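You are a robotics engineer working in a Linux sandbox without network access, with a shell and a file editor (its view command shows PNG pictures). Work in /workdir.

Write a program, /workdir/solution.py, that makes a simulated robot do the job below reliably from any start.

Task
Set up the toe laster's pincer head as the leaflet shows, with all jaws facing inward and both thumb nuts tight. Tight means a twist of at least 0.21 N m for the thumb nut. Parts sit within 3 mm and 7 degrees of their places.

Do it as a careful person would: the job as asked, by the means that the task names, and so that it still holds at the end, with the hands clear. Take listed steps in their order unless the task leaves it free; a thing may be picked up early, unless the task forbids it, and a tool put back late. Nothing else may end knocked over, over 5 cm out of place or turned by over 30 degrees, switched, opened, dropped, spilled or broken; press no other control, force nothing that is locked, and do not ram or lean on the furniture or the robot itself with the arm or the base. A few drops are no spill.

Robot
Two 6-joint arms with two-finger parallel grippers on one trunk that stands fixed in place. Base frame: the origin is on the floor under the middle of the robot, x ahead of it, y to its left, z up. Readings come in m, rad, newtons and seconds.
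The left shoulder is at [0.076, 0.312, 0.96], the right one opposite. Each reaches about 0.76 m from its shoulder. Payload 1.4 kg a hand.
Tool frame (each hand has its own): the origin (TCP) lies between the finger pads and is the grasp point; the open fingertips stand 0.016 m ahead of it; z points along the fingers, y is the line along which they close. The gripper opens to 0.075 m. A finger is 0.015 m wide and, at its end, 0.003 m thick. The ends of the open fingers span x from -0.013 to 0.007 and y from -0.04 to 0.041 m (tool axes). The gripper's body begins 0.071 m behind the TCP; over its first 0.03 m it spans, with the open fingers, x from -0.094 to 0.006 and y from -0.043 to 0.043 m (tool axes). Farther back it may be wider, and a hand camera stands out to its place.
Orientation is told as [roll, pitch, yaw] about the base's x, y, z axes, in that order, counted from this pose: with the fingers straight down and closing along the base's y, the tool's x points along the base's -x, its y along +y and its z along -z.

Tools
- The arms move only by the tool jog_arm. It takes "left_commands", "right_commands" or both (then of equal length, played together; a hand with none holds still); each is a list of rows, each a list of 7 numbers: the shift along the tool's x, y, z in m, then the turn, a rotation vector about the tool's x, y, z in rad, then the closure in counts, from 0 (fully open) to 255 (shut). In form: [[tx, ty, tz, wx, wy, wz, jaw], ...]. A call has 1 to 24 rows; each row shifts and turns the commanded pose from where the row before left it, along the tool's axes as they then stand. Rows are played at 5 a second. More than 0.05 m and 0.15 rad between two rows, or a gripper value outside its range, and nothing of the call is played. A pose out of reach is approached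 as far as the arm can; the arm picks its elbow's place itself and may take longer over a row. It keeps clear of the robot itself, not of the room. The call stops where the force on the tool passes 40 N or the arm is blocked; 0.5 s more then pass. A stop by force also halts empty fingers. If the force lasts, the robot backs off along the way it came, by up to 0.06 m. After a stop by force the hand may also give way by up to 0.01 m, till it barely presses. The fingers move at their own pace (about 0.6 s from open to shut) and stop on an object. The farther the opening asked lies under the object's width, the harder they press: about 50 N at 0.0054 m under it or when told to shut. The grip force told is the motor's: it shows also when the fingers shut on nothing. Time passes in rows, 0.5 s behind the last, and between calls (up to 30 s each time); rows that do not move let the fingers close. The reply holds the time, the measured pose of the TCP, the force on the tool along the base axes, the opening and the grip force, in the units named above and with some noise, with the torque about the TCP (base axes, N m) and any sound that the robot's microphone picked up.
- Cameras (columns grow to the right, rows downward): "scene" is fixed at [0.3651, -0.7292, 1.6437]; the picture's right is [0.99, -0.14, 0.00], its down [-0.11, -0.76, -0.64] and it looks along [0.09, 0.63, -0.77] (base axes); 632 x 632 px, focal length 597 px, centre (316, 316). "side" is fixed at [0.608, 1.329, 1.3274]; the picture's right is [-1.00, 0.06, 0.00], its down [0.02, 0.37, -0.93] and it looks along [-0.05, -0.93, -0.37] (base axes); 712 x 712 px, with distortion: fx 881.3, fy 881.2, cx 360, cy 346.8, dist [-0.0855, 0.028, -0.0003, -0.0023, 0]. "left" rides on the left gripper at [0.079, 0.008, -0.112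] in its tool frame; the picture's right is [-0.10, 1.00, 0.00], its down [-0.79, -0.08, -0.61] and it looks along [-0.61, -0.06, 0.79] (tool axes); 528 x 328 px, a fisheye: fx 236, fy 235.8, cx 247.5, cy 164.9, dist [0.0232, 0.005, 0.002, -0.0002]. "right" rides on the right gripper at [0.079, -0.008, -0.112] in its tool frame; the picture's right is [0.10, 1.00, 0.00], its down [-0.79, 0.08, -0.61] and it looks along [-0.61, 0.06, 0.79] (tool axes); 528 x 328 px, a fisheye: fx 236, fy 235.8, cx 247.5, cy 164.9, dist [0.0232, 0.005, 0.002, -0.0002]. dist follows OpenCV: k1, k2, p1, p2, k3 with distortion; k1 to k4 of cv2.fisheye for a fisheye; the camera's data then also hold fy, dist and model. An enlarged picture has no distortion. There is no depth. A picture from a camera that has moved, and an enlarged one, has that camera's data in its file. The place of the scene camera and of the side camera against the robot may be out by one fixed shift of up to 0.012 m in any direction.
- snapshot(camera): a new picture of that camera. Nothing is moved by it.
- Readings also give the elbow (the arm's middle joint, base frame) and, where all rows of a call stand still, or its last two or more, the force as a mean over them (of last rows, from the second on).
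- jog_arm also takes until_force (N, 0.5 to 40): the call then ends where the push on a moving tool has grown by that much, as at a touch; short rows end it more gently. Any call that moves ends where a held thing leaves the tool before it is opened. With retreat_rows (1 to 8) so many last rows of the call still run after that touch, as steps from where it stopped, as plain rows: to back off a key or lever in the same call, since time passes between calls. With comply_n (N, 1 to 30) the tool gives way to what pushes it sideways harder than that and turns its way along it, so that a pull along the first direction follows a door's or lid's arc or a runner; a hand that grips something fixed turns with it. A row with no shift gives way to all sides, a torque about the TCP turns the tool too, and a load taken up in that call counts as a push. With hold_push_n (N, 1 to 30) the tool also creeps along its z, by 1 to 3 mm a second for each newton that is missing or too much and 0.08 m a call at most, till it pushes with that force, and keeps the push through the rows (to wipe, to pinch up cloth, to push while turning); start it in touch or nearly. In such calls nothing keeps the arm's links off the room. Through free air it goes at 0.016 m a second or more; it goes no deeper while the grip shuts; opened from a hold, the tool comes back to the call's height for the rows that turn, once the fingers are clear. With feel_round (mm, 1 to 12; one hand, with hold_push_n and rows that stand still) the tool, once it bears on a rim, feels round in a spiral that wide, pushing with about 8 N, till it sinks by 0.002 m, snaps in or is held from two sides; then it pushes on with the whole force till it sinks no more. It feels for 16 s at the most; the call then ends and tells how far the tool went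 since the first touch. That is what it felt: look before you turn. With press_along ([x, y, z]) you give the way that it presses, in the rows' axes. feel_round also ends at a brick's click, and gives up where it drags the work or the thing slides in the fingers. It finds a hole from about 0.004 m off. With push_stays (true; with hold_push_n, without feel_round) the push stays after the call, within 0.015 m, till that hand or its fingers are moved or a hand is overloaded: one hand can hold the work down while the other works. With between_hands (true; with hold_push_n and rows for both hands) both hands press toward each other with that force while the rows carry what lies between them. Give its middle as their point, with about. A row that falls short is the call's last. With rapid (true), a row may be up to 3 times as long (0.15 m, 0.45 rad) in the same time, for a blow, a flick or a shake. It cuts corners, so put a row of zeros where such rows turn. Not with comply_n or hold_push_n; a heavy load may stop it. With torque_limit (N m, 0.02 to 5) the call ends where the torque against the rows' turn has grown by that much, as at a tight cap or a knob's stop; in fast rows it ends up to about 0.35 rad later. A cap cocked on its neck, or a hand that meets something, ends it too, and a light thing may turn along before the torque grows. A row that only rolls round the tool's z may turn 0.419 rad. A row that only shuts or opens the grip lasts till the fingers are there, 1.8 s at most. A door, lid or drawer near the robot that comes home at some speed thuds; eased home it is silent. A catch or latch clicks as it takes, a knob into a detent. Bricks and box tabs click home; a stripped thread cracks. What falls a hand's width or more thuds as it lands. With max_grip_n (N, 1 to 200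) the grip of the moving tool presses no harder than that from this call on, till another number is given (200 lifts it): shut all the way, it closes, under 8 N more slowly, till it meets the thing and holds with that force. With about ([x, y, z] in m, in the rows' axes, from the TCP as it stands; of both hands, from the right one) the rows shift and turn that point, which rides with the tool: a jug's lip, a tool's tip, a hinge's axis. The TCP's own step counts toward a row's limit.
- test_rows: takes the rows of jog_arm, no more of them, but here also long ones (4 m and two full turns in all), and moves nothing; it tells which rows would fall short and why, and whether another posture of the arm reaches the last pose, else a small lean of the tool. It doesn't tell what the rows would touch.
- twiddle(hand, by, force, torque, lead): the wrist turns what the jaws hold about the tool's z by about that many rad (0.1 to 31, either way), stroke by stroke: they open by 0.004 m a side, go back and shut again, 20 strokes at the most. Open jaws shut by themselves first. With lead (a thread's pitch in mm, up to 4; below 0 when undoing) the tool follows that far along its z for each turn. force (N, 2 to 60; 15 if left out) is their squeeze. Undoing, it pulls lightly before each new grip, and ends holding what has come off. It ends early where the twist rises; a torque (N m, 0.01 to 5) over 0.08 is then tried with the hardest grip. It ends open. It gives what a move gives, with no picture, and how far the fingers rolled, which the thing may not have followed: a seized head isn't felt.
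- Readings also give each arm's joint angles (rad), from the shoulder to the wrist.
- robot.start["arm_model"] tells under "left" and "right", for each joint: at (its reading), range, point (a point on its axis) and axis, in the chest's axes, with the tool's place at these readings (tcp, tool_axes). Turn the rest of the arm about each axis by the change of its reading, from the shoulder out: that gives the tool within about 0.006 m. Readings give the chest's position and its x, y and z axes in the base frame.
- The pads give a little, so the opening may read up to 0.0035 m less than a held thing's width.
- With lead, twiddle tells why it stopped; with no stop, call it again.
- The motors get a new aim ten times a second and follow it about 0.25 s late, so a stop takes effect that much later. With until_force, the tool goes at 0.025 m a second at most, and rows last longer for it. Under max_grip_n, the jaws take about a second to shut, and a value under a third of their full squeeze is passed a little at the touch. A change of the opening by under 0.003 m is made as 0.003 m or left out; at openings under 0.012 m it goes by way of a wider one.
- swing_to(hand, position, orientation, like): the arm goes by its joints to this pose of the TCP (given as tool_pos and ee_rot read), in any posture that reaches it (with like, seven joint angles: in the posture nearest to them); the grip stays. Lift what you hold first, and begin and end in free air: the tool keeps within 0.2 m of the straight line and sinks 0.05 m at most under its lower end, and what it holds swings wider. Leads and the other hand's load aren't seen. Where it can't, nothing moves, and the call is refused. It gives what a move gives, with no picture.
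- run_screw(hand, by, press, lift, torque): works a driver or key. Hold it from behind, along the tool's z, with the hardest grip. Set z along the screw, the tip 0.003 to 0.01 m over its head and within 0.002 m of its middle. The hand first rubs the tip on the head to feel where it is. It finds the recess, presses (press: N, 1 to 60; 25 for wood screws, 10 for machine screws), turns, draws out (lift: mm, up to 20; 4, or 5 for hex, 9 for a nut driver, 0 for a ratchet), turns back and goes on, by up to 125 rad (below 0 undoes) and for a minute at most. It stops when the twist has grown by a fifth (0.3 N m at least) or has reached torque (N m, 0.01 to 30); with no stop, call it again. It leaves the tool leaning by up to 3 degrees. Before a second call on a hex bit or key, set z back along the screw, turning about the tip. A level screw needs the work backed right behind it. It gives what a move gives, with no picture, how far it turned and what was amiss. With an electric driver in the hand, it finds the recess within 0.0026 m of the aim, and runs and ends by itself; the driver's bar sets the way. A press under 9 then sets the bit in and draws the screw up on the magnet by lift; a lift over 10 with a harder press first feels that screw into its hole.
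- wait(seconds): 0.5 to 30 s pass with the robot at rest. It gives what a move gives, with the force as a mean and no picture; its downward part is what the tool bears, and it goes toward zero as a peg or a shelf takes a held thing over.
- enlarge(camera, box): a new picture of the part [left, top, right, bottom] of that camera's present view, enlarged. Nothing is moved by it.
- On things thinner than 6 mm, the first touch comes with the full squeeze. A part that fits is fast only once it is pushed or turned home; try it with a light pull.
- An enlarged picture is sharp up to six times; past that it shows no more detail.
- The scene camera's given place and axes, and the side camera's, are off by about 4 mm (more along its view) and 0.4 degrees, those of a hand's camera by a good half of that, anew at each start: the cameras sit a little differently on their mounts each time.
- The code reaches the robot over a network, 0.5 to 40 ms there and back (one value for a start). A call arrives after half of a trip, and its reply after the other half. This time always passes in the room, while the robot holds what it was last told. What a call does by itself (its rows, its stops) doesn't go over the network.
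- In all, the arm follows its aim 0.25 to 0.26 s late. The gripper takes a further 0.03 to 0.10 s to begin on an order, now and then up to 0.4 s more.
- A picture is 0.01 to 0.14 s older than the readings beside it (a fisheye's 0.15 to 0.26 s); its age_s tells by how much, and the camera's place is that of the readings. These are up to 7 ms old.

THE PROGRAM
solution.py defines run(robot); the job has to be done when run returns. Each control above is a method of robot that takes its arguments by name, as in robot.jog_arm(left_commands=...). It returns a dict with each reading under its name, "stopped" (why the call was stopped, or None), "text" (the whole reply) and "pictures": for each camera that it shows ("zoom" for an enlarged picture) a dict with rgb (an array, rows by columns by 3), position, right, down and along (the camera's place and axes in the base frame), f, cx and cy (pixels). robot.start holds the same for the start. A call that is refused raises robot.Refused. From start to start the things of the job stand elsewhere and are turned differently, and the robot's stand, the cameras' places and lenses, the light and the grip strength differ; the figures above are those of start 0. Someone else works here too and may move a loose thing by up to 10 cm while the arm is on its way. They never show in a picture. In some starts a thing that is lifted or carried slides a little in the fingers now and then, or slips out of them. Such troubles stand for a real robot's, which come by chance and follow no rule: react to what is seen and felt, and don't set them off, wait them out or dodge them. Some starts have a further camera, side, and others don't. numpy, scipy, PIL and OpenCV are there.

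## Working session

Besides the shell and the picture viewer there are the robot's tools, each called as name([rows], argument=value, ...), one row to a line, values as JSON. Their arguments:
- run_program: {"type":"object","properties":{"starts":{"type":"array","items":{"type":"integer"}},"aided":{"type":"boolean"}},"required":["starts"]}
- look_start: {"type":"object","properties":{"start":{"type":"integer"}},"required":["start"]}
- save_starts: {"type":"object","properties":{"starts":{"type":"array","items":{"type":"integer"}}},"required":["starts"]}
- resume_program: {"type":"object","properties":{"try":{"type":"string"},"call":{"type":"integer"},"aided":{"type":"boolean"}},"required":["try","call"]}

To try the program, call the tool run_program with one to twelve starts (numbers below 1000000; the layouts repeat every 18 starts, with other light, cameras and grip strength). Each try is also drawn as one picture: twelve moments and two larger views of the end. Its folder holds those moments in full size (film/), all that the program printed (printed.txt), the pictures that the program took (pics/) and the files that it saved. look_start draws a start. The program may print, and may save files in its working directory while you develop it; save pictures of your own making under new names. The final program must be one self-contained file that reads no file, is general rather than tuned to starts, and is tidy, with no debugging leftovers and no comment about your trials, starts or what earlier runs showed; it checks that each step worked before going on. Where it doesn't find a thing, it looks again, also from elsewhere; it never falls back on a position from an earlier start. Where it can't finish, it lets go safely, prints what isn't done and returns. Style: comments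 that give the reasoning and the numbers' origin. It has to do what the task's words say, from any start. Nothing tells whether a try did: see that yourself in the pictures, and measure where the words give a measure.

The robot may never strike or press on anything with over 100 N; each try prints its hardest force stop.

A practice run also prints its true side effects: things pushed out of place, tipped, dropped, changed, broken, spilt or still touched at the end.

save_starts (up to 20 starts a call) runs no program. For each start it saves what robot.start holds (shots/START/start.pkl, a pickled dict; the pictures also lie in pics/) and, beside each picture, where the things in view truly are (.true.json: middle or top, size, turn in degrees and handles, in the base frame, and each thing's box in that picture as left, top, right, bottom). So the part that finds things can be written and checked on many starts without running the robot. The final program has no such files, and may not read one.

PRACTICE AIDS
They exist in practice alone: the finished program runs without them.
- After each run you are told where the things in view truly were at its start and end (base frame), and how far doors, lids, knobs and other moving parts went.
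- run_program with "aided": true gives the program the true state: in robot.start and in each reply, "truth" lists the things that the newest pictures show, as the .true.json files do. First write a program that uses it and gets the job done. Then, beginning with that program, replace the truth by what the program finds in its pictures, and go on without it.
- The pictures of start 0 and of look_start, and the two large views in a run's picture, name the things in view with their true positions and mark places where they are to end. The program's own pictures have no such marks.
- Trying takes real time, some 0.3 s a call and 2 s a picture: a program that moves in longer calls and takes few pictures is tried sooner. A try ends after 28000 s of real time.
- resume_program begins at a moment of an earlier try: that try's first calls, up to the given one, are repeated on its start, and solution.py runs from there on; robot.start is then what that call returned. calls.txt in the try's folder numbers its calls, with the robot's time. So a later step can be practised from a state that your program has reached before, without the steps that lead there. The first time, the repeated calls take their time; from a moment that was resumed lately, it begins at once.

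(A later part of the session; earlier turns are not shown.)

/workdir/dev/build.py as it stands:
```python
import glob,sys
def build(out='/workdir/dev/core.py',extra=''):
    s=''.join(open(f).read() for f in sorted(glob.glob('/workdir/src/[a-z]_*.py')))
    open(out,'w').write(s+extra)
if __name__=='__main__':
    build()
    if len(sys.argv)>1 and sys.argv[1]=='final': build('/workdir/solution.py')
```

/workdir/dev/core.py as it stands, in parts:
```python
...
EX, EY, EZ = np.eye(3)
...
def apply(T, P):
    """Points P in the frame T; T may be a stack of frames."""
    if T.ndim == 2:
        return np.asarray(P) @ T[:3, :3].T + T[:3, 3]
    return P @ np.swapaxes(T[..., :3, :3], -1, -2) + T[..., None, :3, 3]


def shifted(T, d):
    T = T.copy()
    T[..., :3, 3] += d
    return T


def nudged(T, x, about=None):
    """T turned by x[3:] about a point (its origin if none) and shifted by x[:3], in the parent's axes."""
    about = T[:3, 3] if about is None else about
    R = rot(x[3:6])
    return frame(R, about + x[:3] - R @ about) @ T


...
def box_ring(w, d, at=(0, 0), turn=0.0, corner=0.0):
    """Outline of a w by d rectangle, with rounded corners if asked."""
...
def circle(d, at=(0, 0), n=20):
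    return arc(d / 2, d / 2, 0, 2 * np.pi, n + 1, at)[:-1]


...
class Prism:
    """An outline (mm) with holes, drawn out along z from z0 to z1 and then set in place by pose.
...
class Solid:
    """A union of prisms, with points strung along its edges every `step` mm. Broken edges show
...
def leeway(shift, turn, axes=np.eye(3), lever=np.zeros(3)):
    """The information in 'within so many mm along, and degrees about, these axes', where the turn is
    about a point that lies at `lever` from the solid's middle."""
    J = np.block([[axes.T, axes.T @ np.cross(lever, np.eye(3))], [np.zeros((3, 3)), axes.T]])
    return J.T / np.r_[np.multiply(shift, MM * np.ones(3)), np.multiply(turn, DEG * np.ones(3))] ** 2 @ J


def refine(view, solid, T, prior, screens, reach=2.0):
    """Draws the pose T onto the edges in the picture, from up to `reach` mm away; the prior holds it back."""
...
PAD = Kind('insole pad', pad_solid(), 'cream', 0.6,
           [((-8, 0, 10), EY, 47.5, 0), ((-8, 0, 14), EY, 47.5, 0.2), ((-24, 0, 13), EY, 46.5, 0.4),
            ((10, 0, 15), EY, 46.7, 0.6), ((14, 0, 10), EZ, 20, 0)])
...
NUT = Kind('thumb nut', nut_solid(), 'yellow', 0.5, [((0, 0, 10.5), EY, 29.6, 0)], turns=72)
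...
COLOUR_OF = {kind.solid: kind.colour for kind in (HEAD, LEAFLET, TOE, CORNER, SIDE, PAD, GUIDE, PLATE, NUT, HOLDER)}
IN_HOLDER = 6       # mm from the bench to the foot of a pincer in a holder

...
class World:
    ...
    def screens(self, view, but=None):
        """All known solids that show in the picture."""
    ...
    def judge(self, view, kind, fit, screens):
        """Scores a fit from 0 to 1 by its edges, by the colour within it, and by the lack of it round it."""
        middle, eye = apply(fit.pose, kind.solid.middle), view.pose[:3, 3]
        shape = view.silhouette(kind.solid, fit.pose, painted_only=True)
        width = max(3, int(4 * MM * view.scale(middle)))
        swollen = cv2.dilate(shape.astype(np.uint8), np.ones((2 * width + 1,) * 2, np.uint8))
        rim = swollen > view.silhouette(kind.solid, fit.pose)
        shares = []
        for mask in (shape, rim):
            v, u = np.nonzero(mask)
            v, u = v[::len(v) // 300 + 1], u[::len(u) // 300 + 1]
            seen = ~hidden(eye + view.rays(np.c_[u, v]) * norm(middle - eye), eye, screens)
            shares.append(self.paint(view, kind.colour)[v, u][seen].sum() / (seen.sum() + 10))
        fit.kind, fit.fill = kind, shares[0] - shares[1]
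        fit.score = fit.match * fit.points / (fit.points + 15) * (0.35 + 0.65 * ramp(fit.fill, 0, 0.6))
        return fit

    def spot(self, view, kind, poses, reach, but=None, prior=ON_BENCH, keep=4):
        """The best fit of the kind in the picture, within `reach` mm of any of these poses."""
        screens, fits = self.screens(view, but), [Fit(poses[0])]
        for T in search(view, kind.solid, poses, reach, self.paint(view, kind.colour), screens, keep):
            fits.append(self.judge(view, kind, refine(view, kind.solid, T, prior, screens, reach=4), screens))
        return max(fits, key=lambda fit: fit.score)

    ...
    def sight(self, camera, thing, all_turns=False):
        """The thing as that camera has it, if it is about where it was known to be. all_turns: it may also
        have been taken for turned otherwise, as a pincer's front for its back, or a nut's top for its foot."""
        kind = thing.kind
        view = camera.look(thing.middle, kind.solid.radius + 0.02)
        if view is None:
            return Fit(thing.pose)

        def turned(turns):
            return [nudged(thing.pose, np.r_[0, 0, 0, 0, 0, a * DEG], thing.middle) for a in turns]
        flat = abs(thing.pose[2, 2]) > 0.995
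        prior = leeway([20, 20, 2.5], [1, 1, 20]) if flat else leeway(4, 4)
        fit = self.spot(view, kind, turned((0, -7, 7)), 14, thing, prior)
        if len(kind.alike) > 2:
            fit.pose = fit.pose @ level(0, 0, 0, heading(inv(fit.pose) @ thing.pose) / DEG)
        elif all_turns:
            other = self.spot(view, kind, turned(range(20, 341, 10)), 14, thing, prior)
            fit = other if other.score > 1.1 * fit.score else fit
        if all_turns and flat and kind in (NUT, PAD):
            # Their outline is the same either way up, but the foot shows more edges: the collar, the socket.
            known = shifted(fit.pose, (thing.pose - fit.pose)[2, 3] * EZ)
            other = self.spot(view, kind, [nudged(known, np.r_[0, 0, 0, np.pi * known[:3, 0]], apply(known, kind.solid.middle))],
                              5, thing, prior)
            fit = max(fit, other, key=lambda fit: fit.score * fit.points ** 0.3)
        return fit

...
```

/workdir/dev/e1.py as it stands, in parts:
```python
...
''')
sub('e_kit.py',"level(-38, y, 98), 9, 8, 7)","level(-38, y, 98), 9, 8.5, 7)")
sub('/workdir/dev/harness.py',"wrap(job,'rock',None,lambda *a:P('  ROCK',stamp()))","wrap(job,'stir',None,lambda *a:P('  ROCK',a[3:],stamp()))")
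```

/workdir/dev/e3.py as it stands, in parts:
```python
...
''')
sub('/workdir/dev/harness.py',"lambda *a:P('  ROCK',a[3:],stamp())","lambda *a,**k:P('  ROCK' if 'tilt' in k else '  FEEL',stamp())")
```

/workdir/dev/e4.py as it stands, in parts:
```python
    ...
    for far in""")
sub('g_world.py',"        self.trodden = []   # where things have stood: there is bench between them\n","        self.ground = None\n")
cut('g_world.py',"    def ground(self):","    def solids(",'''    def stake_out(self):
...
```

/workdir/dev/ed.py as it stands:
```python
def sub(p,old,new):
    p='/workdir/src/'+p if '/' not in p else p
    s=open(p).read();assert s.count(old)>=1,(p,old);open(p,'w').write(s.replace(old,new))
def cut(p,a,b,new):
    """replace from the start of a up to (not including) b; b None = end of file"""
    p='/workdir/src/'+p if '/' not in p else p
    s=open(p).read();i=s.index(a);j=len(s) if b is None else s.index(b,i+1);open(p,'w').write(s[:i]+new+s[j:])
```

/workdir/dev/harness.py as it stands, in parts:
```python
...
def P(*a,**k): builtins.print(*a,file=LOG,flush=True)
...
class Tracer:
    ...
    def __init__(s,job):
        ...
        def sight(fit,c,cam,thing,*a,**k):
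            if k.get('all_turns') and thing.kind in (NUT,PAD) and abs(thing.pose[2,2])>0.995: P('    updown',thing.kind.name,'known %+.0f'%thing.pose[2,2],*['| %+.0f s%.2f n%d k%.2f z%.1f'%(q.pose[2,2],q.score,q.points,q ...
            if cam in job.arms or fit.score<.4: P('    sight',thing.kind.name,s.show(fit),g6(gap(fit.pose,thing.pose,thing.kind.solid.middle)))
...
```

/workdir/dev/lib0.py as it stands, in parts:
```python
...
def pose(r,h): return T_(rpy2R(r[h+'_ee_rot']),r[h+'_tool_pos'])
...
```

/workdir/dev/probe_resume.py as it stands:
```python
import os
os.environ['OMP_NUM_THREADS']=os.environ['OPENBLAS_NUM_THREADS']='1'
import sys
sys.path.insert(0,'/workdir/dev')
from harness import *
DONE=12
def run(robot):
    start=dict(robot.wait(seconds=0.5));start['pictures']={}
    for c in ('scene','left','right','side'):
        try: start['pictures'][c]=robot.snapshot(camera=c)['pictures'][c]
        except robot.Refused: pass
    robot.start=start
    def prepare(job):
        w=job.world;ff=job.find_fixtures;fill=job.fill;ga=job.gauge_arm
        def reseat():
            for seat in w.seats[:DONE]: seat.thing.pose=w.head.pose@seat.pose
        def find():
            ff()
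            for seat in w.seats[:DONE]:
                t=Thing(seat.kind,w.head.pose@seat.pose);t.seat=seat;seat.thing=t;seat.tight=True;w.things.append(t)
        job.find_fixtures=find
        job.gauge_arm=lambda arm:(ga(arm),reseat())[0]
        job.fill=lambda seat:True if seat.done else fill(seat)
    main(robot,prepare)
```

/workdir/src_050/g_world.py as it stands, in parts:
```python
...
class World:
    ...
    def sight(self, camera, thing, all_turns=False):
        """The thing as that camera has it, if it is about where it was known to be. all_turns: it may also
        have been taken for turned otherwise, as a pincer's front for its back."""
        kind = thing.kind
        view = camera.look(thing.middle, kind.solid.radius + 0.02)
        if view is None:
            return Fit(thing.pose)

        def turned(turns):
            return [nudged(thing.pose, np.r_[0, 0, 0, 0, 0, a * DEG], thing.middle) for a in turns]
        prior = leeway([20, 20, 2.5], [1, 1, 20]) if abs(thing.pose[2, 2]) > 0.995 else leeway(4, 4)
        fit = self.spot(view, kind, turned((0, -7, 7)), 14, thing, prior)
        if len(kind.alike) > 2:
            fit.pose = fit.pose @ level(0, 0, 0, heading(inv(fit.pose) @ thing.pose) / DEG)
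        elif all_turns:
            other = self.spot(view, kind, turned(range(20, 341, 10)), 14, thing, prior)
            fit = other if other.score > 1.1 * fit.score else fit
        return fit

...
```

View /workdir/view/m.jpg

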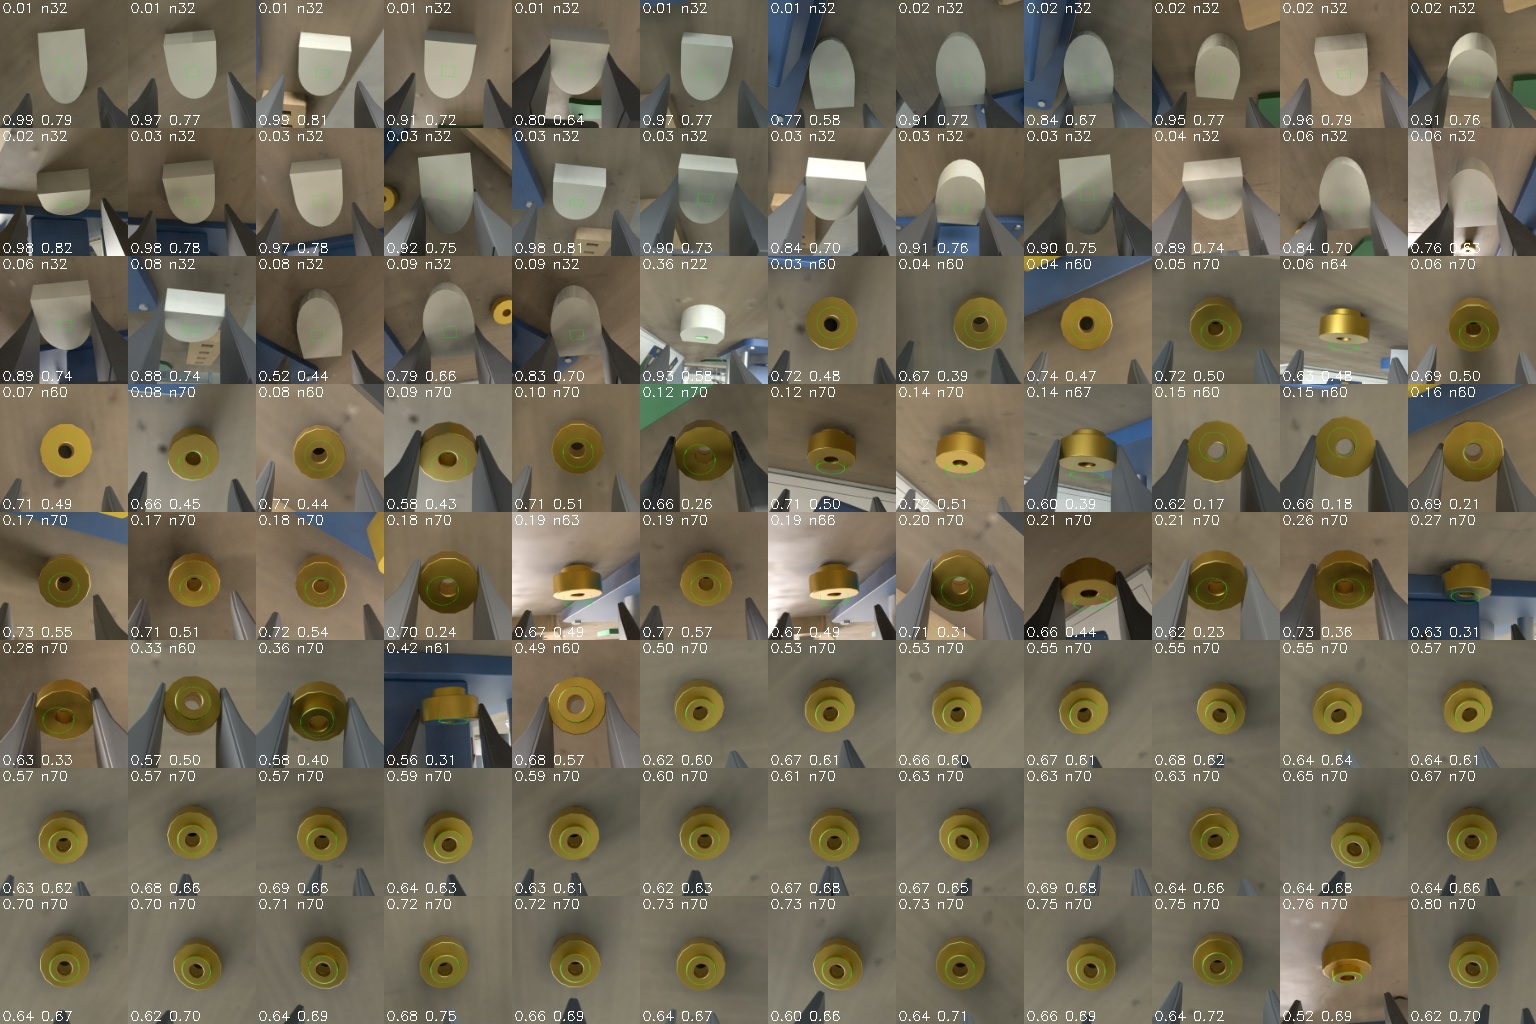

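```bash
cd /workdir/dev; export OMP_NUM_THREADS=1 OPENBLAS_NUM_THREADS=1; python3 - <<'E'
from ed import *
cut('g_world.py','        if all_turns and flat and kind in (NUT, PAD):','        return fit\n','''        if all_turns and kind in FEET and thing.pose[2, 2] > 0.995:
            # The outline is much the same either way up. What tells is the foot's own edges: a plain top
            # bears out under a third of them.
            known = shifted(fit.pose, (thing.pose - fit.pose)[2, 3] * EZ)
            over = nudged(known, np.r_[0, 0, 0, np.pi * known[:3, 0]], apply(known, kind.solid.middle))
            other = self.spot(view, kind, [over], 5, thing, prior)
            foot = refine(view, FEET[kind], other.pose, leeway(0.5, 1), self.screens(view, thing), 1)
            fit = other if other.match > 0.8 * fit.match and foot.match > 0.33 else fit
''')
sub('g_world.py','''        flat = abs(thing.pose[2, 2]) > 0.995
        prior = leeway([20, 20, 2.5], [1, 1, 20]) if flat else leeway(4, 4)
''','''        prior = leeway([20, 20, 2.5], [1, 1, 20]) if abs(thing.pose[2, 2]) > 0.995 else leeway(4, 4)
''')
sub('e_kit.py',"IN_HOLDER = 6 ","""# What shows of these only when they lie upside down: the nut's collar and the mouth of the pad's socket.
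FEET = {NUT: Solid([Prism(circle(17.2), 0, 5.4, hide='t')], 1, 0.3), PAD: Solid([Prism(box_ring(12.6, 12.6), 0, 0.1, hide='st')])}
IN_HOLDER = 6 """)
s=open('harness.py').read()
s=s.replace("and abs(thing.pose[2,2])>0.995: P(","and thing.pose[2,2]>0.995: P(")
open('harness.py','w').write(s)
E
python3 build.py; python3 dead.py; diff <(cat ../src_050/[a-z]_*.py) core.py | grep '^[>]' | cut -c1-150; cp probe_resume.py ../solution.py
```

```text
never read: ['_', '__init__']
unused in hover {'head'}
unused in goes_in {'head'}
long lines []
>         self.rests = resting_poses(solid, self.alike) if pinches else [np.eye(4)]
>     def is_flat(self, pose, within):
>         """Is that pose within so many degrees of one of the rests?"""
>         return max(((T @ self.alike)[:, 2, :3] @ pose[2, :3]).max() for T in self.rests) > np.cos(within * DEG)
> 
>     def leaning(self, top):
>         """The rests on a side, tipped toward that end of the solid by half of what would topple them. Let
>         go like that, the solid falls back onto the rest."""
>         poses = []
>         for T in [T for T in self.rests if abs(T[2, :3] @ top) < 0.5]:
>             way, centre, corners = unit(T[:3, :3] @ top * [1, 1, 0]), apply(T, self.centre), apply(T, self.solid.corners)
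>             angle = 0.5 * np.arctan2(((corners[corners[:, 2] < 0.5 * MM] - centre) @ way).max(), centre[2])
>             T = frame(rot(min(angle, 15 * DEG) * np.cross(EZ, way))) @ T
>             # Under 6 degrees, the half that is left would not cover the errors of the grip.
>             poses += [shifted(T, -apply(T, self.solid.corners)[:, 2].min() * EZ)] * int(angle > 6 * DEG)
>         return poses
> 
> def resting_poses(solid, alike):
>             downs += list(alike[:, :3, :3] @ plane[:3])
> # What shows of these only when they lie upside down: the nut's collar and the mouth of the pad's socket.
> FEET = {NUT: Solid([Prism(circle(17.2), 0, 5.4, hide='t')], 1, 0.3), PAD: Solid([Prism(box_ring(12.6, 12.6), 0, 0.1, hide='st')])}
> def grip_costs(arm, kind, grips, pose, relief, spare, among=None, every=1):
>     """What each grip (columns) costs on a thing at that pose or at every so many of those alike (rows),
>     with the fingers `spare` wider than it; inf where it can't be done."""
>     tools = (pose @ kind.alike[::every])[:, None] @ grips.poses
>     """The first move of the cheapest way to the goal, by up to four of the stops; None if there is none.
>     def both_arms(pose, spare, among=None, every=1):
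>         """Each grip's cost, and a function that gives for a grip the pose, of those alike, in which it costs that."""
>         costs = np.hstack([grip_costs(arm, kind, grips, pose, relief, spare, some, every) for arm, some in zip(arms, among)])
>         return costs.min(0), lambda g: pose @ kind.alike[every * costs[:, g].argmin()]
>         first, start = np.full(len(arms) * count, np.inf), lambda g: thing.pose
>         first, start = both_arms(thing.pose, TO_PICK)
>     last, end = both_arms(goal, TO_LET_GO, np.tile(grips.dislikes < SHAKY, len(arms)))
>     options = [(first + last + (np.inf if later else 0), end, True)]
>             # On the open bench, every fourth of a nut's turns, 20 degrees apart, is choice enough.
>             at, poses = zip(*[both_arms(stop, TO_PICK, among, 4) for stop in stops])
>             at = np.array(at)
>             for _ in range(3):
>     costs, pose, is_last = min(options, key=lambda option: option[0].min())
>         return Move(costs[g], arm, thing, grip, width, start(g), pose(g), is_last)
>     kind, upright = thing.kind, thing.pose[2, 2] * goal[2, 2]
>     solid, lying = kind.solid, upright < 0.9
>     rests = kind.rests if lying else [max(kind.rests, key=lambda T: T[2, :3] @ goal[2, :3])]
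>     # Near the bench the hand can swing by barely a right angle, all of which it takes to stand a flat
>     # thing on its side. One that is upside down may therefore be left to fall the last bit.
>     rests = rests + (kind.leaning(goal[2, :3]) if upright < -0.5 else [])
>             for spot in spots for T in kind.turned(rests, 45 if len(rests) > 4 else 20)]
>         have been taken for turned otherwise, as a pincer's front for its back, or a nut's top for its foot."""
>         if all_turns and kind in FEET and thing.pose[2, 2] > 0.995:
>             # The outline is much the same either way up. What tells is the foot's own edges: a plain top
>             # bears out under a third of them.
>             known = shifted(fit.pose, (thing.pose - fit.pose)[2, 3] * EZ)
>             over = nudged(known, np.r_[0, 0, 0, np.pi * known[:3, 0]], apply(known, kind.solid.middle))
>             other = self.spot(view, kind, [over], 5, thing, prior)
>             foot = refine(view, FEET[kind], other.pose, leeway(0.5, 1), self.screens(view, thing), 1)
>             fit = other if other.match > 0.8 * fit.match and foot.match > 0.33 else fit
>         flat = fit.kind.is_flat(fit.pose, 7) and abs(P[:, 2].min() - BENCH) < 4 * MM
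>     def line_up(self, move):
>         """Brings the hand in line with the thing as its own camera has it; gives the tool's pose for the grip."""
>         arm, thing, kind = move.arm, move.thing, move.thing.kind
>         for _ in range(3):
>             fit = self.world.sight(arm, thing, all_turns=True)
>             if fit.score < SURE:
>                 self.world.forget(thing)
>                 raise Setback(f'the {kind.name} is not where it was')
>             moved, unplanned = (gap(fit.pose, T, kind.solid.middle) for T in (thing.pose, move.start))
>             thing.pose, tool = fit.pose, fit.pose @ move.grip
>             if norm(unplanned[:3]) > 12 * MM or norm(unplanned[3:]) > 12 * DEG:
>                 raise Setback(f'the {kind.name} lies otherwise than was thought')
>             # The fingers pass 5.5 mm either side of it; a step nearly as large is checked by another look.
>             if norm(moved[:3]) < 4 * MM:
>                 break
>             arm.line(backed(tool, APPROACH))
>         if norm(moved[:3]) > 2 * MM or norm(moved[3:]) > 2 * DEG:
>             arm.line(backed(tool, APPROACH - 0.008), rest=0)
>         return tool
> 
>         arm, thing = move.arm, move.thing
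>         tool = self.line_up(move)
>         if not move.thing.kind.is_flat(move.end, 3):        # it was left to fall: how it lies has to be seen
>             self.world.forget(move.thing)
>             self.search()
```

resume_program(try="050_start328", call=781, aided=true)

```text
start 328: the program ran to its end; ended at 1881 s after 302 calls; force stops 0; side effects: none; picture: runs/055_start328/film.png
truly, at the start (base frame, m): toe pincer middle [0.243, -0.545, 0.777], turned 136.0 degrees; corner pincer middle [0.264, 0.114, 0.777], turned -132.0 degrees; corner pincer middle [0.213, -0.148, 0.777], turned 88.0 degrees; side pincer middle [0.336, 0.26, 0.783], turned -90.0 degrees; side pincer middle [0.256, -0.339, 0.783], turned -81.0 degrees; side pincer middle [0.337, 0.168, 0.783], turned -90.0 degrees; side pincer middle [0.337, 0.122, 0.783], turned -90.0 degrees; insole pad middle [0.418, 0.012, 0.75], turned 116.0 degrees; last guide middle [0.527, -0.331, 0.759], turned 103.0 degrees; wiper plate middle [0.583, 0.152, 0.745], turned -135.0 degrees; wiper plate middle [0.465, -0.502, 0.745], turned 79.0 degrees; thumb nut middle [0.57, -0.146, 0.748], turned 10.0 degrees; thumb nut middle [0.191, -0.48, 0.748], turned 0.0 degrees; pincer holder middle [0.269, -0.393, 0.75], turned -81.0 degrees; pincer holder middle [0.341, 0.191, 0.75], turned -90.0 degrees
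truly, at the end (base frame, m): toe pincer middle [0.449, -0.15, 0.789], turned -90.0 degrees; corner pincer middle [0.432, -0.116, 0.789], turned -44.0 degrees; corner pincer middle [0.432, -0.185, 0.789], turned -137.0 degrees; side pincer middle [0.354, -0.203, 0.789], turned 170.0 degrees; side pincer middle [0.396, -0.097, 0.789], turned -13.0 degrees; side pincer middle [0.355, -0.096, 0.789], turned 10.0 degrees; side pincer middle [0.396, -0.203, 0.789], turned -167.0 degrees; insole pad middle [0.385, -0.15, 0.8], turned -90.0 degrees; last guide middle [0.29, -0.15, 0.799], turned -90.0 degrees; wiper plate middle [0.415, -0.08, 0.833], turned -90.0 degrees; wiper plate middle [0.415, -0.22, 0.833], turned 90.0 degrees; thumb nut middle [0.347, -0.262, 0.846], turned 106.0 degrees; thumb nut middle [0.347, -0.038, 0.846], turned 132.0 degrees; pincer holder middle [0.269, -0.393, 0.75], turned -81.0 degrees
```

```bash
cd /workdir; cp fallback_050.py solution.py; for d in runs/055_*; do echo == $d; grep -E 'FILL|prove|Setback|updown|way|WAY|\+ (thumb|insole)|STOP|SOUND|END|Error|SHED|inspect|set up|Not done' $d/o.txt | cut -c1-150; done
```

```text
== runs/055_start328
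    + thumb nut [383 -361 740]y1 
FILL thumb nut #59 t1339 r103
  way thumb nut right [383 -361 740]y1 cost 0.6 tilt 0>0 w30 seat #59 t1339 r107
    updown thumb nut known +1 | +1 s0.58 n175 k2.73 z-5.1 | -1 s0.67 n215 k3.36 z-0.3
Setback: the thumb nut lies otherwise than was thought.
  way thumb nut right [381 -361 756]y40T180 cost 14.0 tilt 30>47 w30 stop [454 144 758]y40T103 #66 t1356 r134
      STOP#74 jog_arm stopped in row 6 (right hand): the held thing left the tool; the commanded pose is now the measured one
Setback: the thumb nut did not come up.
    + thumb nut [380 -359 756]y-65T180 v005 s0.63 m0.68 f0.86 n177
  way thumb nut right [380 -359 756]y55T180 cost 14.9 tilt 40>38 w30 stop [462 142 758]y-80T103 #82 t1388 r169
  way thumb nut right held cost 12.6 tilt 40>38 w30 stop [462 142 758]y-80T103 #92 t1416 r205
    + thumb nut [461 136 755]y58T90 v010 s0.58 m0.63 f0.86 n180
  way thumb nut left [461 136 755]y108T90 cost 3.7 tilt 30>60 w30 seat #108 t1462 r263
  way thumb nut left held cost 1.5 tilt 34>57 w30 seat #117 t1476 r279
   inspect thumb nut v021 s0.70 m0.76 f0.83 n179 [-0.1 -0.0 7.0 1.0 0.6 -0.1] #149 t1517 r341
   prove False #276 t1857 r712
      STOP#279 jog_arm stopped in row 4 (right hand): the torque grew by the amount asked; the commanded pose is now the measured one
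   prove True #293 t1873 r732
   inspect thumb nut v023 s0.73 m0.79 f0.91 n172 [-0.1 -0.1 0.4 0.4 -0.3 -0.0] #296 t1875 r735
The head is set up and both thumb nuts are tight.
END #297 t1881
```

```bash
cd /workdir/dev; python3 build.py final; cp ../solution.py ../final_056.py; cp -r ../src ../src_056; python3 -c "import ast;ast.parse(open('/workdir/solution.py').read())"; wc -l ../solution.py; grep -n -E '^(import|from) |open\(' ../solution.py
```

```text
2524 ../solution.py
7:import copy
8:from collections import Counter
10:import cv2
11:import numpy as np
12:from numpy.lib.stride_tricks import sliding_window_view
13:from scipy.spatial import ConvexHull
14:from scipy.spatial.transform import Rotation
```

run_program(starts=[333,334,335,337,339,346], aided=false)

```text
start 333: the program ran to its end; ended at 2232 s after 1088 calls; force stops 0; side effects: pincer on the floor; picture: runs/056_start333/film.png
truly, at the start (base frame, m): toe pincer middle [0.326, -0.299, 0.777], turned 164.0 degrees; corner pincer middle [0.241, 0.298, 0.777], turned -45.0 degrees; corner pincer middle [0.187, -0.43, 0.777], turned 130.0 degrees; side pincer middle [0.274, 0.238, 0.783], turned -96.0 degrees; side pincer middle [0.248, -0.31, 0.783], turned -88.0 degrees; side pincer middle [0.265, 0.146, 0.783], turned -96.0 degrees; side pincer middle [0.26, 0.101, 0.783], turned -96.0 degrees; insole pad middle [0.428, 0.099, 0.75], turned 60.0 degrees; last guide middle [0.642, -0.273, 0.759], turned -61.0 degrees; wiper plate middle [0.424, 0.215, 0.745], turned -91.0 degrees; wiper plate middle [0.488, -0.454, 0.745], turned 117.0 degrees; thumb nut middle [0.53, 0.325, 0.748], turned 25.0 degrees; thumb nut middle [0.492, -0.319, 0.748], turned 87.0 degrees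; pincer holder middle [0.272, 0.169, 0.75], turned -96.0 degrees; pincer holder middle [0.255, -0.365, 0.75], turned -88.0 degrees
truly, at the end (base frame, m): toe pincer middle [0.449, -0.1, 0.789], turned -91.0 degrees; corner pincer middle [0.432, -0.066, 0.789], turned -43.0 degrees; corner pincer middle [0.298, -0.309, 0.013], turned -3.0 degrees; side pincer middle [0.274, 0.238, 0.783], turned -96.0 degrees; side pincer middle [0.248, -0.31, 0.783], turned -88.0 degrees; side pincer middle [0.265, 0.146, 0.783], turned -96.0 degrees; side pincer middle [0.26, 0.101, 0.783], turned -96.0 degrees; insole pad middle [0.428, 0.099, 0.75], turned 60.0 degrees; last guide middle [0.642, -0.273, 0.759], turned -61.0 degrees; wiper plate middle [0.424, 0.215, 0.745], turned -91.0 degrees; wiper plate middle [0.488, -0.454, 0.745], turned 117.0 degrees; thumb nut middle [0.53, 0.325, 0.748], turned 25.0 degrees; thumb nut middle [0.492, -0.319, 0.748], turned 87.0 degrees; pincer holder middle [0.255, -0.365, 0.75], turned -88.0 degrees
Setback: the corner pincer did not come up.
Setback: the corner pincer lies otherwise than was thought.
Setback: the corner pincer is not where it was.
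Setback: the fingers missed the corner pincer.
Setback: the corner pincer is not where it was.
Setback: no corner pincer is to be seen.
Setback: no corner pincer is to be seen.
Setback: no corner pincer is to be seen.
Setback: no corner pincer is to be seen.
Setback: no corner pincer is to be seen.
Setback: no corner pincer is to be seen.
Setback: no corner pincer is to be seen.
Setback: no corner pincer is to be seen.
Setback: no corner pincer is to be seen.
Setback: no corner pincer is to be seen.
Not done: corner pincer, side pincer, side pincer, side pincer, side pincer, insole pad, last guide, wiper plate, wiper plate, thumb nut, thumb nut.

start 334: the program ran to its end; ended at 1770 s after 1028 calls; force stops 0; side effects: none; picture: runs/056_start334/film.png
truly, at the start (base frame, m): toe pincer middle [0.462, -0.257, 0.777], turned 64.0 degrees; corner pincer middle [0.543, 0.193, 0.777], turned 179.0 degrees; corner pincer middle [0.486, -0.323, 0.777], turned -55.0 degrees; side pincer middle [0.381, 0.279, 0.783], turned -99.0 degrees; side pincer middle [0.36, -0.359, 0.783], turned -66.0 degrees; side pincer middle [0.367, 0.188, 0.783], turned -99.0 degrees; side pincer middle [0.36, 0.143, 0.783], turned -99.0 degrees; insole pad middle [0.665, 0.064, 0.75], turned -171.0 degrees; last guide middle [0.375, -0.112, 0.759], turned 144.0 degrees; wiper plate middle [0.695, 0.287, 0.745], turned 100.0 degrees; wiper plate middle [0.563, -0.434, 0.745], turned 86.0 degrees; thumb nut middle [0.69, -0.161, 0.748], turned -18.0 degrees; thumb nut middle [0.606, -0.283, 0.748], turned 35.0 degrees; pincer holder middle [0.375, 0.21, 0.75], turned -99.0 degrees; pincer holder middle [0.386, -0.407, 0.75], turned -66.0 degrees
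truly, at the end (base frame, m): toe pincer middle [0.598, -0.1, 0.789], turned -90.0 degrees; corner pincer middle [0.582, -0.135, 0.789], turned -137.0 degrees; corner pincer middle [0.582, -0.065, 0.789], turned -42.0 degrees; side pincer middle [0.505, -0.046, 0.789], turned 11.0 degrees; side pincer middle [0.546, -0.047, 0.789], turned -13.0 degrees; side pincer middle [0.505, -0.154, 0.789], turned 169.0 degrees; side pincer middle [0.545, -0.153, 0.789], turned -167.0 degrees; insole pad middle [0.535, -0.1, 0.8], turned -91.0 degrees; last guide middle [0.44, -0.1, 0.799], turned -90.0 degrees; wiper plate middle [0.565, -0.03, 0.833], turned -90.0 degrees; wiper plate middle [0.566, -0.17, 0.833], turned 90.0 degrees; thumb nut middle [0.686, -0.182, 0.754], turned 8.0 degrees; thumb nut middle [0.497, 0.012, 0.846], turned 30.0 degrees; pincer holder middle [0.386, -0.406, 0.75], turned -66.0 degrees
Setback: no grip takes the thumb nut to its place.
Setback: no grip takes the thumb nut to its place.
Setback: no grip takes the thumb nut to its place.
Setback: no grip takes the thumb nut to its place.
Setback: no grip takes the thumb nut to its place.
Setback: no grip takes the thumb nut to its place.
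Setback: no grip takes the thumb nut to its place.
Setback: no grip takes the thumb nut to its place.
Setback: no grip takes the thumb nut to its place.
Setback: no grip takes the thumb nut to its place.
Setback: no grip takes the thumb nut to its place.
Setback: no grip takes the thumb nut to its place.
Setback: no grip takes the thumb nut to its place.
Setback: no grip takes the thumb nut to its place.
Setback: no grip takes the thumb nut to its place.
Not done: thumb nut.

start 335: the program ran to its end; ended at 1769 s after 982 calls; force stops 0; side effects: none; picture: runs/056_start335/film.png
truly, at the start (base frame, m): toe pincer middle [0.238, -0.145, 0.777], turned -144.0 degrees; corner pincer middle [0.184, 0.035, 0.777], turned 43.0 degrees; corner pincer middle [0.323, -0.497, 0.777], turned 37.0 degrees; side pincer middle [0.212, 0.261, 0.783], turned -83.0 degrees; side pincer middle [0.243, -0.266, 0.783], turned -82.0 degrees; side pincer middle [0.223, 0.169, 0.783], turned -83.0 degrees; side pincer middle [0.229, 0.124, 0.783], turned -83.0 degrees; insole pad middle [0.4, 0.387, 0.75], turned 156.0 degrees; last guide middle [0.449, -0.217, 0.759], turned -118.0 degrees; wiper plate middle [0.385, 0.163, 0.745], turned 107.0 degrees; wiper plate middle [0.42, -0.377, 0.745], turned 90.0 degrees; thumb nut middle [0.568, -0.093, 0.748], turned 70.0 degrees; thumb nut middle [0.568, -0.201, 0.748], turned 132.0 degrees; pincer holder middle [0.225, 0.193, 0.75], turned -83.0 degrees; pincer holder middle [0.254, -0.32, 0.75], turned -82.0 degrees
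truly, at the end (base frame, m): toe pincer middle [0.448, -0.05, 0.789], turned -90.0 degrees; corner pincer middle [0.433, -0.084, 0.789], turned -138.0 degrees; corner pincer middle [0.432, -0.015, 0.789], turned -43.0 degrees; side pincer middle [0.354, -0.104, 0.789], turned 170.0 degrees; side pincer middle [0.395, 0.003, 0.789], turned -13.0 degrees; side pincer middle [0.355, 0.004, 0.789], turned 11.0 degrees; side pincer middle [0.396, -0.103, 0.789], turned -167.0 degrees; insole pad middle [0.385, -0.05, 0.8], turned -90.0 degrees; last guide middle [0.29, -0.05, 0.799], turned -90.0 degrees; wiper plate middle [0.415, 0.02, 0.833], turned -90.0 degrees; wiper plate middle [0.415, -0.12, 0.833], turned 90.0 degrees; thumb nut middle [0.347, -0.162, 0.846], turned -112.0 degrees; thumb nut middle [0.347, 0.062, 0.846], turned 20.0 degrees; pincer holder middle [0.254, -0.32, 0.75], turned -82.0 degrees; pincer holder middle [0.225, 0.192, 0.75], turned -83.0 degrees
Setback: the corner pincer is not where it was.
The head is set up and both thumb nuts are tight.

start 337: the program ran to its end; ended at 1835 s after 1004 calls; force stops 0; side effects: none; picture: runs/056_start337/film.png
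truly, at the start (base frame, m): toe pincer middle [0.598, -0.357, 0.749], turned 158.0 degrees; corner pincer middle [0.241, 0.312, 0.777], turned 106.0 degrees; corner pincer middle [0.217, -0.132, 0.777], turned 172.0 degrees; side pincer middle [0.258, 0.205, 0.783], turned -110.0 degrees; side pincer middle [0.272, -0.279, 0.783], turned -76.0 degrees; side pincer middle [0.225, 0.119, 0.783], turned -110.0 degrees; side pincer middle [0.209, 0.076, 0.783], turned -110.0 degrees; insole pad middle [0.422, 0.131, 0.75], turned -67.0 degrees; last guide middle [0.539, -0.208, 0.759], turned 25.0 degrees; wiper plate middle [0.538, 0.289, 0.745], turned 50.0 degrees; wiper plate middle [0.507, -0.39, 0.745], turned 119.0 degrees; thumb nut middle [0.245, -0.053, 0.748], turned -55.0 degrees; thumb nut middle [0.417, -0.209, 0.748], turned 11.0 degrees; pincer holder middle [0.238, 0.139, 0.75], turned -110.0 degrees; pincer holder middle [0.29, -0.331, 0.75], turned -76.0 degrees
truly, at the end (base frame, m): toe pincer middle [0.449, -0.05, 0.789], turned -90.0 degrees; corner pincer middle [0.432, -0.084, 0.789], turned -138.0 degrees; corner pincer middle [0.432, -0.016, 0.789], turned -43.0 degrees; side pincer middle [0.354, -0.104, 0.789], turned 171.0 degrees; side pincer middle [0.396, 0.003, 0.789], turned -14.0 degrees; side pincer middle [0.395, -0.103, 0.789], turned -168.0 degrees; side pincer middle [0.354, 0.004, 0.789], turned 10.0 degrees; insole pad middle [0.385, -0.05, 0.8], turned -90.0 degrees; last guide middle [0.29, -0.05, 0.799], turned -90.0 degrees; wiper plate middle [0.415, 0.02, 0.833], turned -90.0 degrees; wiper plate middle [0.415, -0.121, 0.833], turned 90.0 degrees; thumb nut middle [0.347, 0.062, 0.846], turned -60.0 degrees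; thumb nut middle [0.347, -0.162, 0.846], turned 165.0 degrees; pincer holder middle [0.289, -0.331, 0.75], turned -76.0 degrees
Setback: the thumb nut did not come up.
Setback: the toe pincer did not come up.
Setback: the corner pincer did not come up.
Setback: the insole pad did not come up.
The head is set up and both thumb nuts are tight.

start 339: the program ran to its end; ended at 1579 s after 858 calls; force stops 0; side effects: none; picture: runs/056_start339/film.png
truly, at the start (base frame, m): toe pincer middle [0.324, -0.213, 0.777], turned 167.0 degrees; corner pincer middle [0.365, 0.317, 0.777], turned -100.0 degrees; corner pincer middle [0.236, -0.462, 0.777], turned -48.0 degrees; side pincer middle [0.26, 0.4, 0.783], turned -87.0 degrees; side pincer middle [0.245, -0.22, 0.783], turned -90.0 degrees; side pincer middle [0.265, 0.308, 0.783], turned -87.0 degrees; side pincer middle [0.268, 0.262, 0.783], turned -87.0 degrees; insole pad middle [0.489, 0.252, 0.75], turned 90.0 degrees; last guide middle [0.477, -0.225, 0.759], turned 104.0 degrees; wiper plate middle [0.55, 0.391, 0.745], turned 175.0 degrees; wiper plate middle [0.433, -0.352, 0.745], turned 86.0 degrees; thumb nut middle [0.565, 0.104, 0.748], turned -53.0 degrees; thumb nut middle [0.244, -0.096, 0.748], turned -153.0 degrees; pincer holder middle [0.268, 0.331, 0.75], turned -87.0 degrees; pincer holder middle [0.25, -0.275, 0.75], turned -90.0 degrees
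truly, at the end (base frame, m): toe pincer middle [0.448, 0.0, 0.789], turned -90.0 degrees; corner pincer middle [0.432, 0.034, 0.789], turned -43.0 degrees; corner pincer middle [0.433, -0.034, 0.789], turned -138.0 degrees; side pincer middle [0.395, -0.053, 0.789], turned -167.0 degrees; side pincer middle [0.355, 0.054, 0.789], turned 11.0 degrees; side pincer middle [0.355, -0.054, 0.789], turned 169.0 degrees; side pincer middle [0.395, 0.053, 0.789], turned -12.0 degrees; insole pad middle [0.385, 0.0, 0.8], turned -90.0 degrees; last guide middle [0.29, 0.0, 0.799], turned -90.0 degrees; wiper plate middle [0.415, 0.07, 0.833], turned -90.0 degrees; wiper plate middle [0.415, -0.07, 0.833], turned 90.0 degrees; thumb nut middle [0.347, 0.112, 0.846], turned -133.0 degrees; thumb nut middle [0.347, -0.112, 0.846], turned 78.0 degrees; pincer holder middle [0.268, 0.331, 0.75], turned -87.0 degrees; pincer holder middle [0.25, -0.275, 0.75], turned -90.0 degrees
The head is set up and both thumb nuts are tight.

start 346: the program ran to its end; ended at 1683 s after 954 calls; force stops 0; side effects: none; picture: runs/056_start346/film.png
truly, at the start (base frame, m): toe pincer middle [0.243, -0.545, 0.777], turned 136.0 degrees; corner pincer middle [0.264, 0.114, 0.777], turned -132.0 degrees; corner pincer middle [0.213, -0.148, 0.777], turned 88.0 degrees; side pincer middle [0.336, 0.26, 0.783], turned -90.0 degrees; side pincer middle [0.256, -0.339, 0.783], turned -81.0 degrees; side pincer middle [0.337, 0.168, 0.783], turned -90.0 degrees; side pincer middle [0.337, 0.122, 0.783], turned -90.0 degrees; insole pad middle [0.418, 0.012, 0.75], turned 116.0 degrees; last guide middle [0.527, -0.331, 0.759], turned 103.0 degrees; wiper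 plate middle [0.583, 0.152, 0.745], turned -135.0 degrees; wiper plate middle [0.465, -0.502, 0.745], turned 79.0 degrees; thumb nut middle [0.57, -0.146, 0.748], turned 10.0 degrees; thumb nut middle [0.191, -0.48, 0.748], turned 0.0 degrees; pincer holder middle [0.269, -0.393, 0.75], turned -81.0 degrees; pincer holder middle [0.341, 0.191, 0.75], turned -90.0 degrees
truly, at the end (base frame, m): toe pincer middle [0.449, -0.15, 0.789], turned -90.0 degrees; corner pincer middle [0.432, -0.116, 0.789], turned -43.0 degrees; corner pincer middle [0.432, -0.184, 0.789], turned -138.0 degrees; side pincer middle [0.354, -0.204, 0.789], turned 169.0 degrees; side pincer middle [0.396, -0.097, 0.789], turned -13.0 degrees; side pincer middle [0.354, -0.096, 0.789], turned 10.0 degrees; side pincer middle [0.395, -0.203, 0.789], turned -167.0 degrees; insole pad middle [0.385, -0.15, 0.8], turned -90.0 degrees; last guide middle [0.29, -0.15, 0.799], turned -90.0 degrees; wiper plate middle [0.415, -0.079, 0.833], turned -90.0 degrees; wiper plate middle [0.415, -0.22, 0.833], turned 90.0 degrees; thumb nut middle [0.347, -0.262, 0.846], turned 90.0 degrees; thumb nut middle [0.347, -0.038, 0.846], turned -68.0 degrees; pincer holder middle [0.269, -0.393, 0.75], turned -81.0 degrees
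Setback: the insole pad did not come up.
Setback: the thumb nut does not sit in its place.
The head is set up and both thumb nuts are tight.
```

```bash
cd /workdir; ls runs | tail -8; cat runs/056_start334/printed.txt | head -40; echo ----; cat runs/056_start333/printed.txt | head -40; wc -l src/*
```

```text
054_start331
055_start328
056_start333
056_start334
056_start335
056_start337
056_start339
056_start346
Setback: no grip takes the thumb nut to its place.
Setback: no grip takes the thumb nut to its place.
Setback: no grip takes the thumb nut to its place.
Setback: no grip takes the thumb nut to its place.
Setback: no grip takes the thumb nut to its place.
Setback: no grip takes the thumb nut to its place.
Setback: no grip takes the thumb nut to its place.
Setback: no grip takes the thumb nut to its place.
Setback: no grip takes the thumb nut to its place.
Setback: no grip takes the thumb nut to its place.
Setback: no grip takes the thumb nut to its place.
Setback: no grip takes the thumb nut to its place.
Setback: no grip takes the thumb nut to its place.
Setback: no grip takes the thumb nut to its place.
Setback: no grip takes the thumb nut to its place.
Not done: thumb nut.
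----
Setback: the corner pincer did not come up.
Setback: the corner pincer lies otherwise than was thought.
Setback: the corner pincer is not where it was.
Setback: the fingers missed the corner pincer.
Setback: the corner pincer is not where it was.
Setback: no corner pincer is to be seen.
Setback: no corner pincer is to be seen.
Setback: no corner pincer is to be seen.
Setback: no corner pincer is to be seen.
Setback: no corner pincer is to be seen.
Setback: no corner pincer is to be seen.
Setback: no corner pincer is to be seen.
Setback: no corner pincer is to be seen.
Setback: no corner pincer is to be seen.
Setback: no corner pincer is to be seen.
Not done: corner pincer, side pincer, side pincer, side pincer, side pincer, insole pad, last guide, wiper plate, wiper plate, thumb nut, thumb nut.
   267 src/a_geom.py
   104 src/b_models.py
   201 src/c_vision.py
   392 src/d_arm.py
   190 src/e_kit.py
   393 src/f_plan.py
   337 src/g_world.py
   640 src/h_job.py
  2524 total
```

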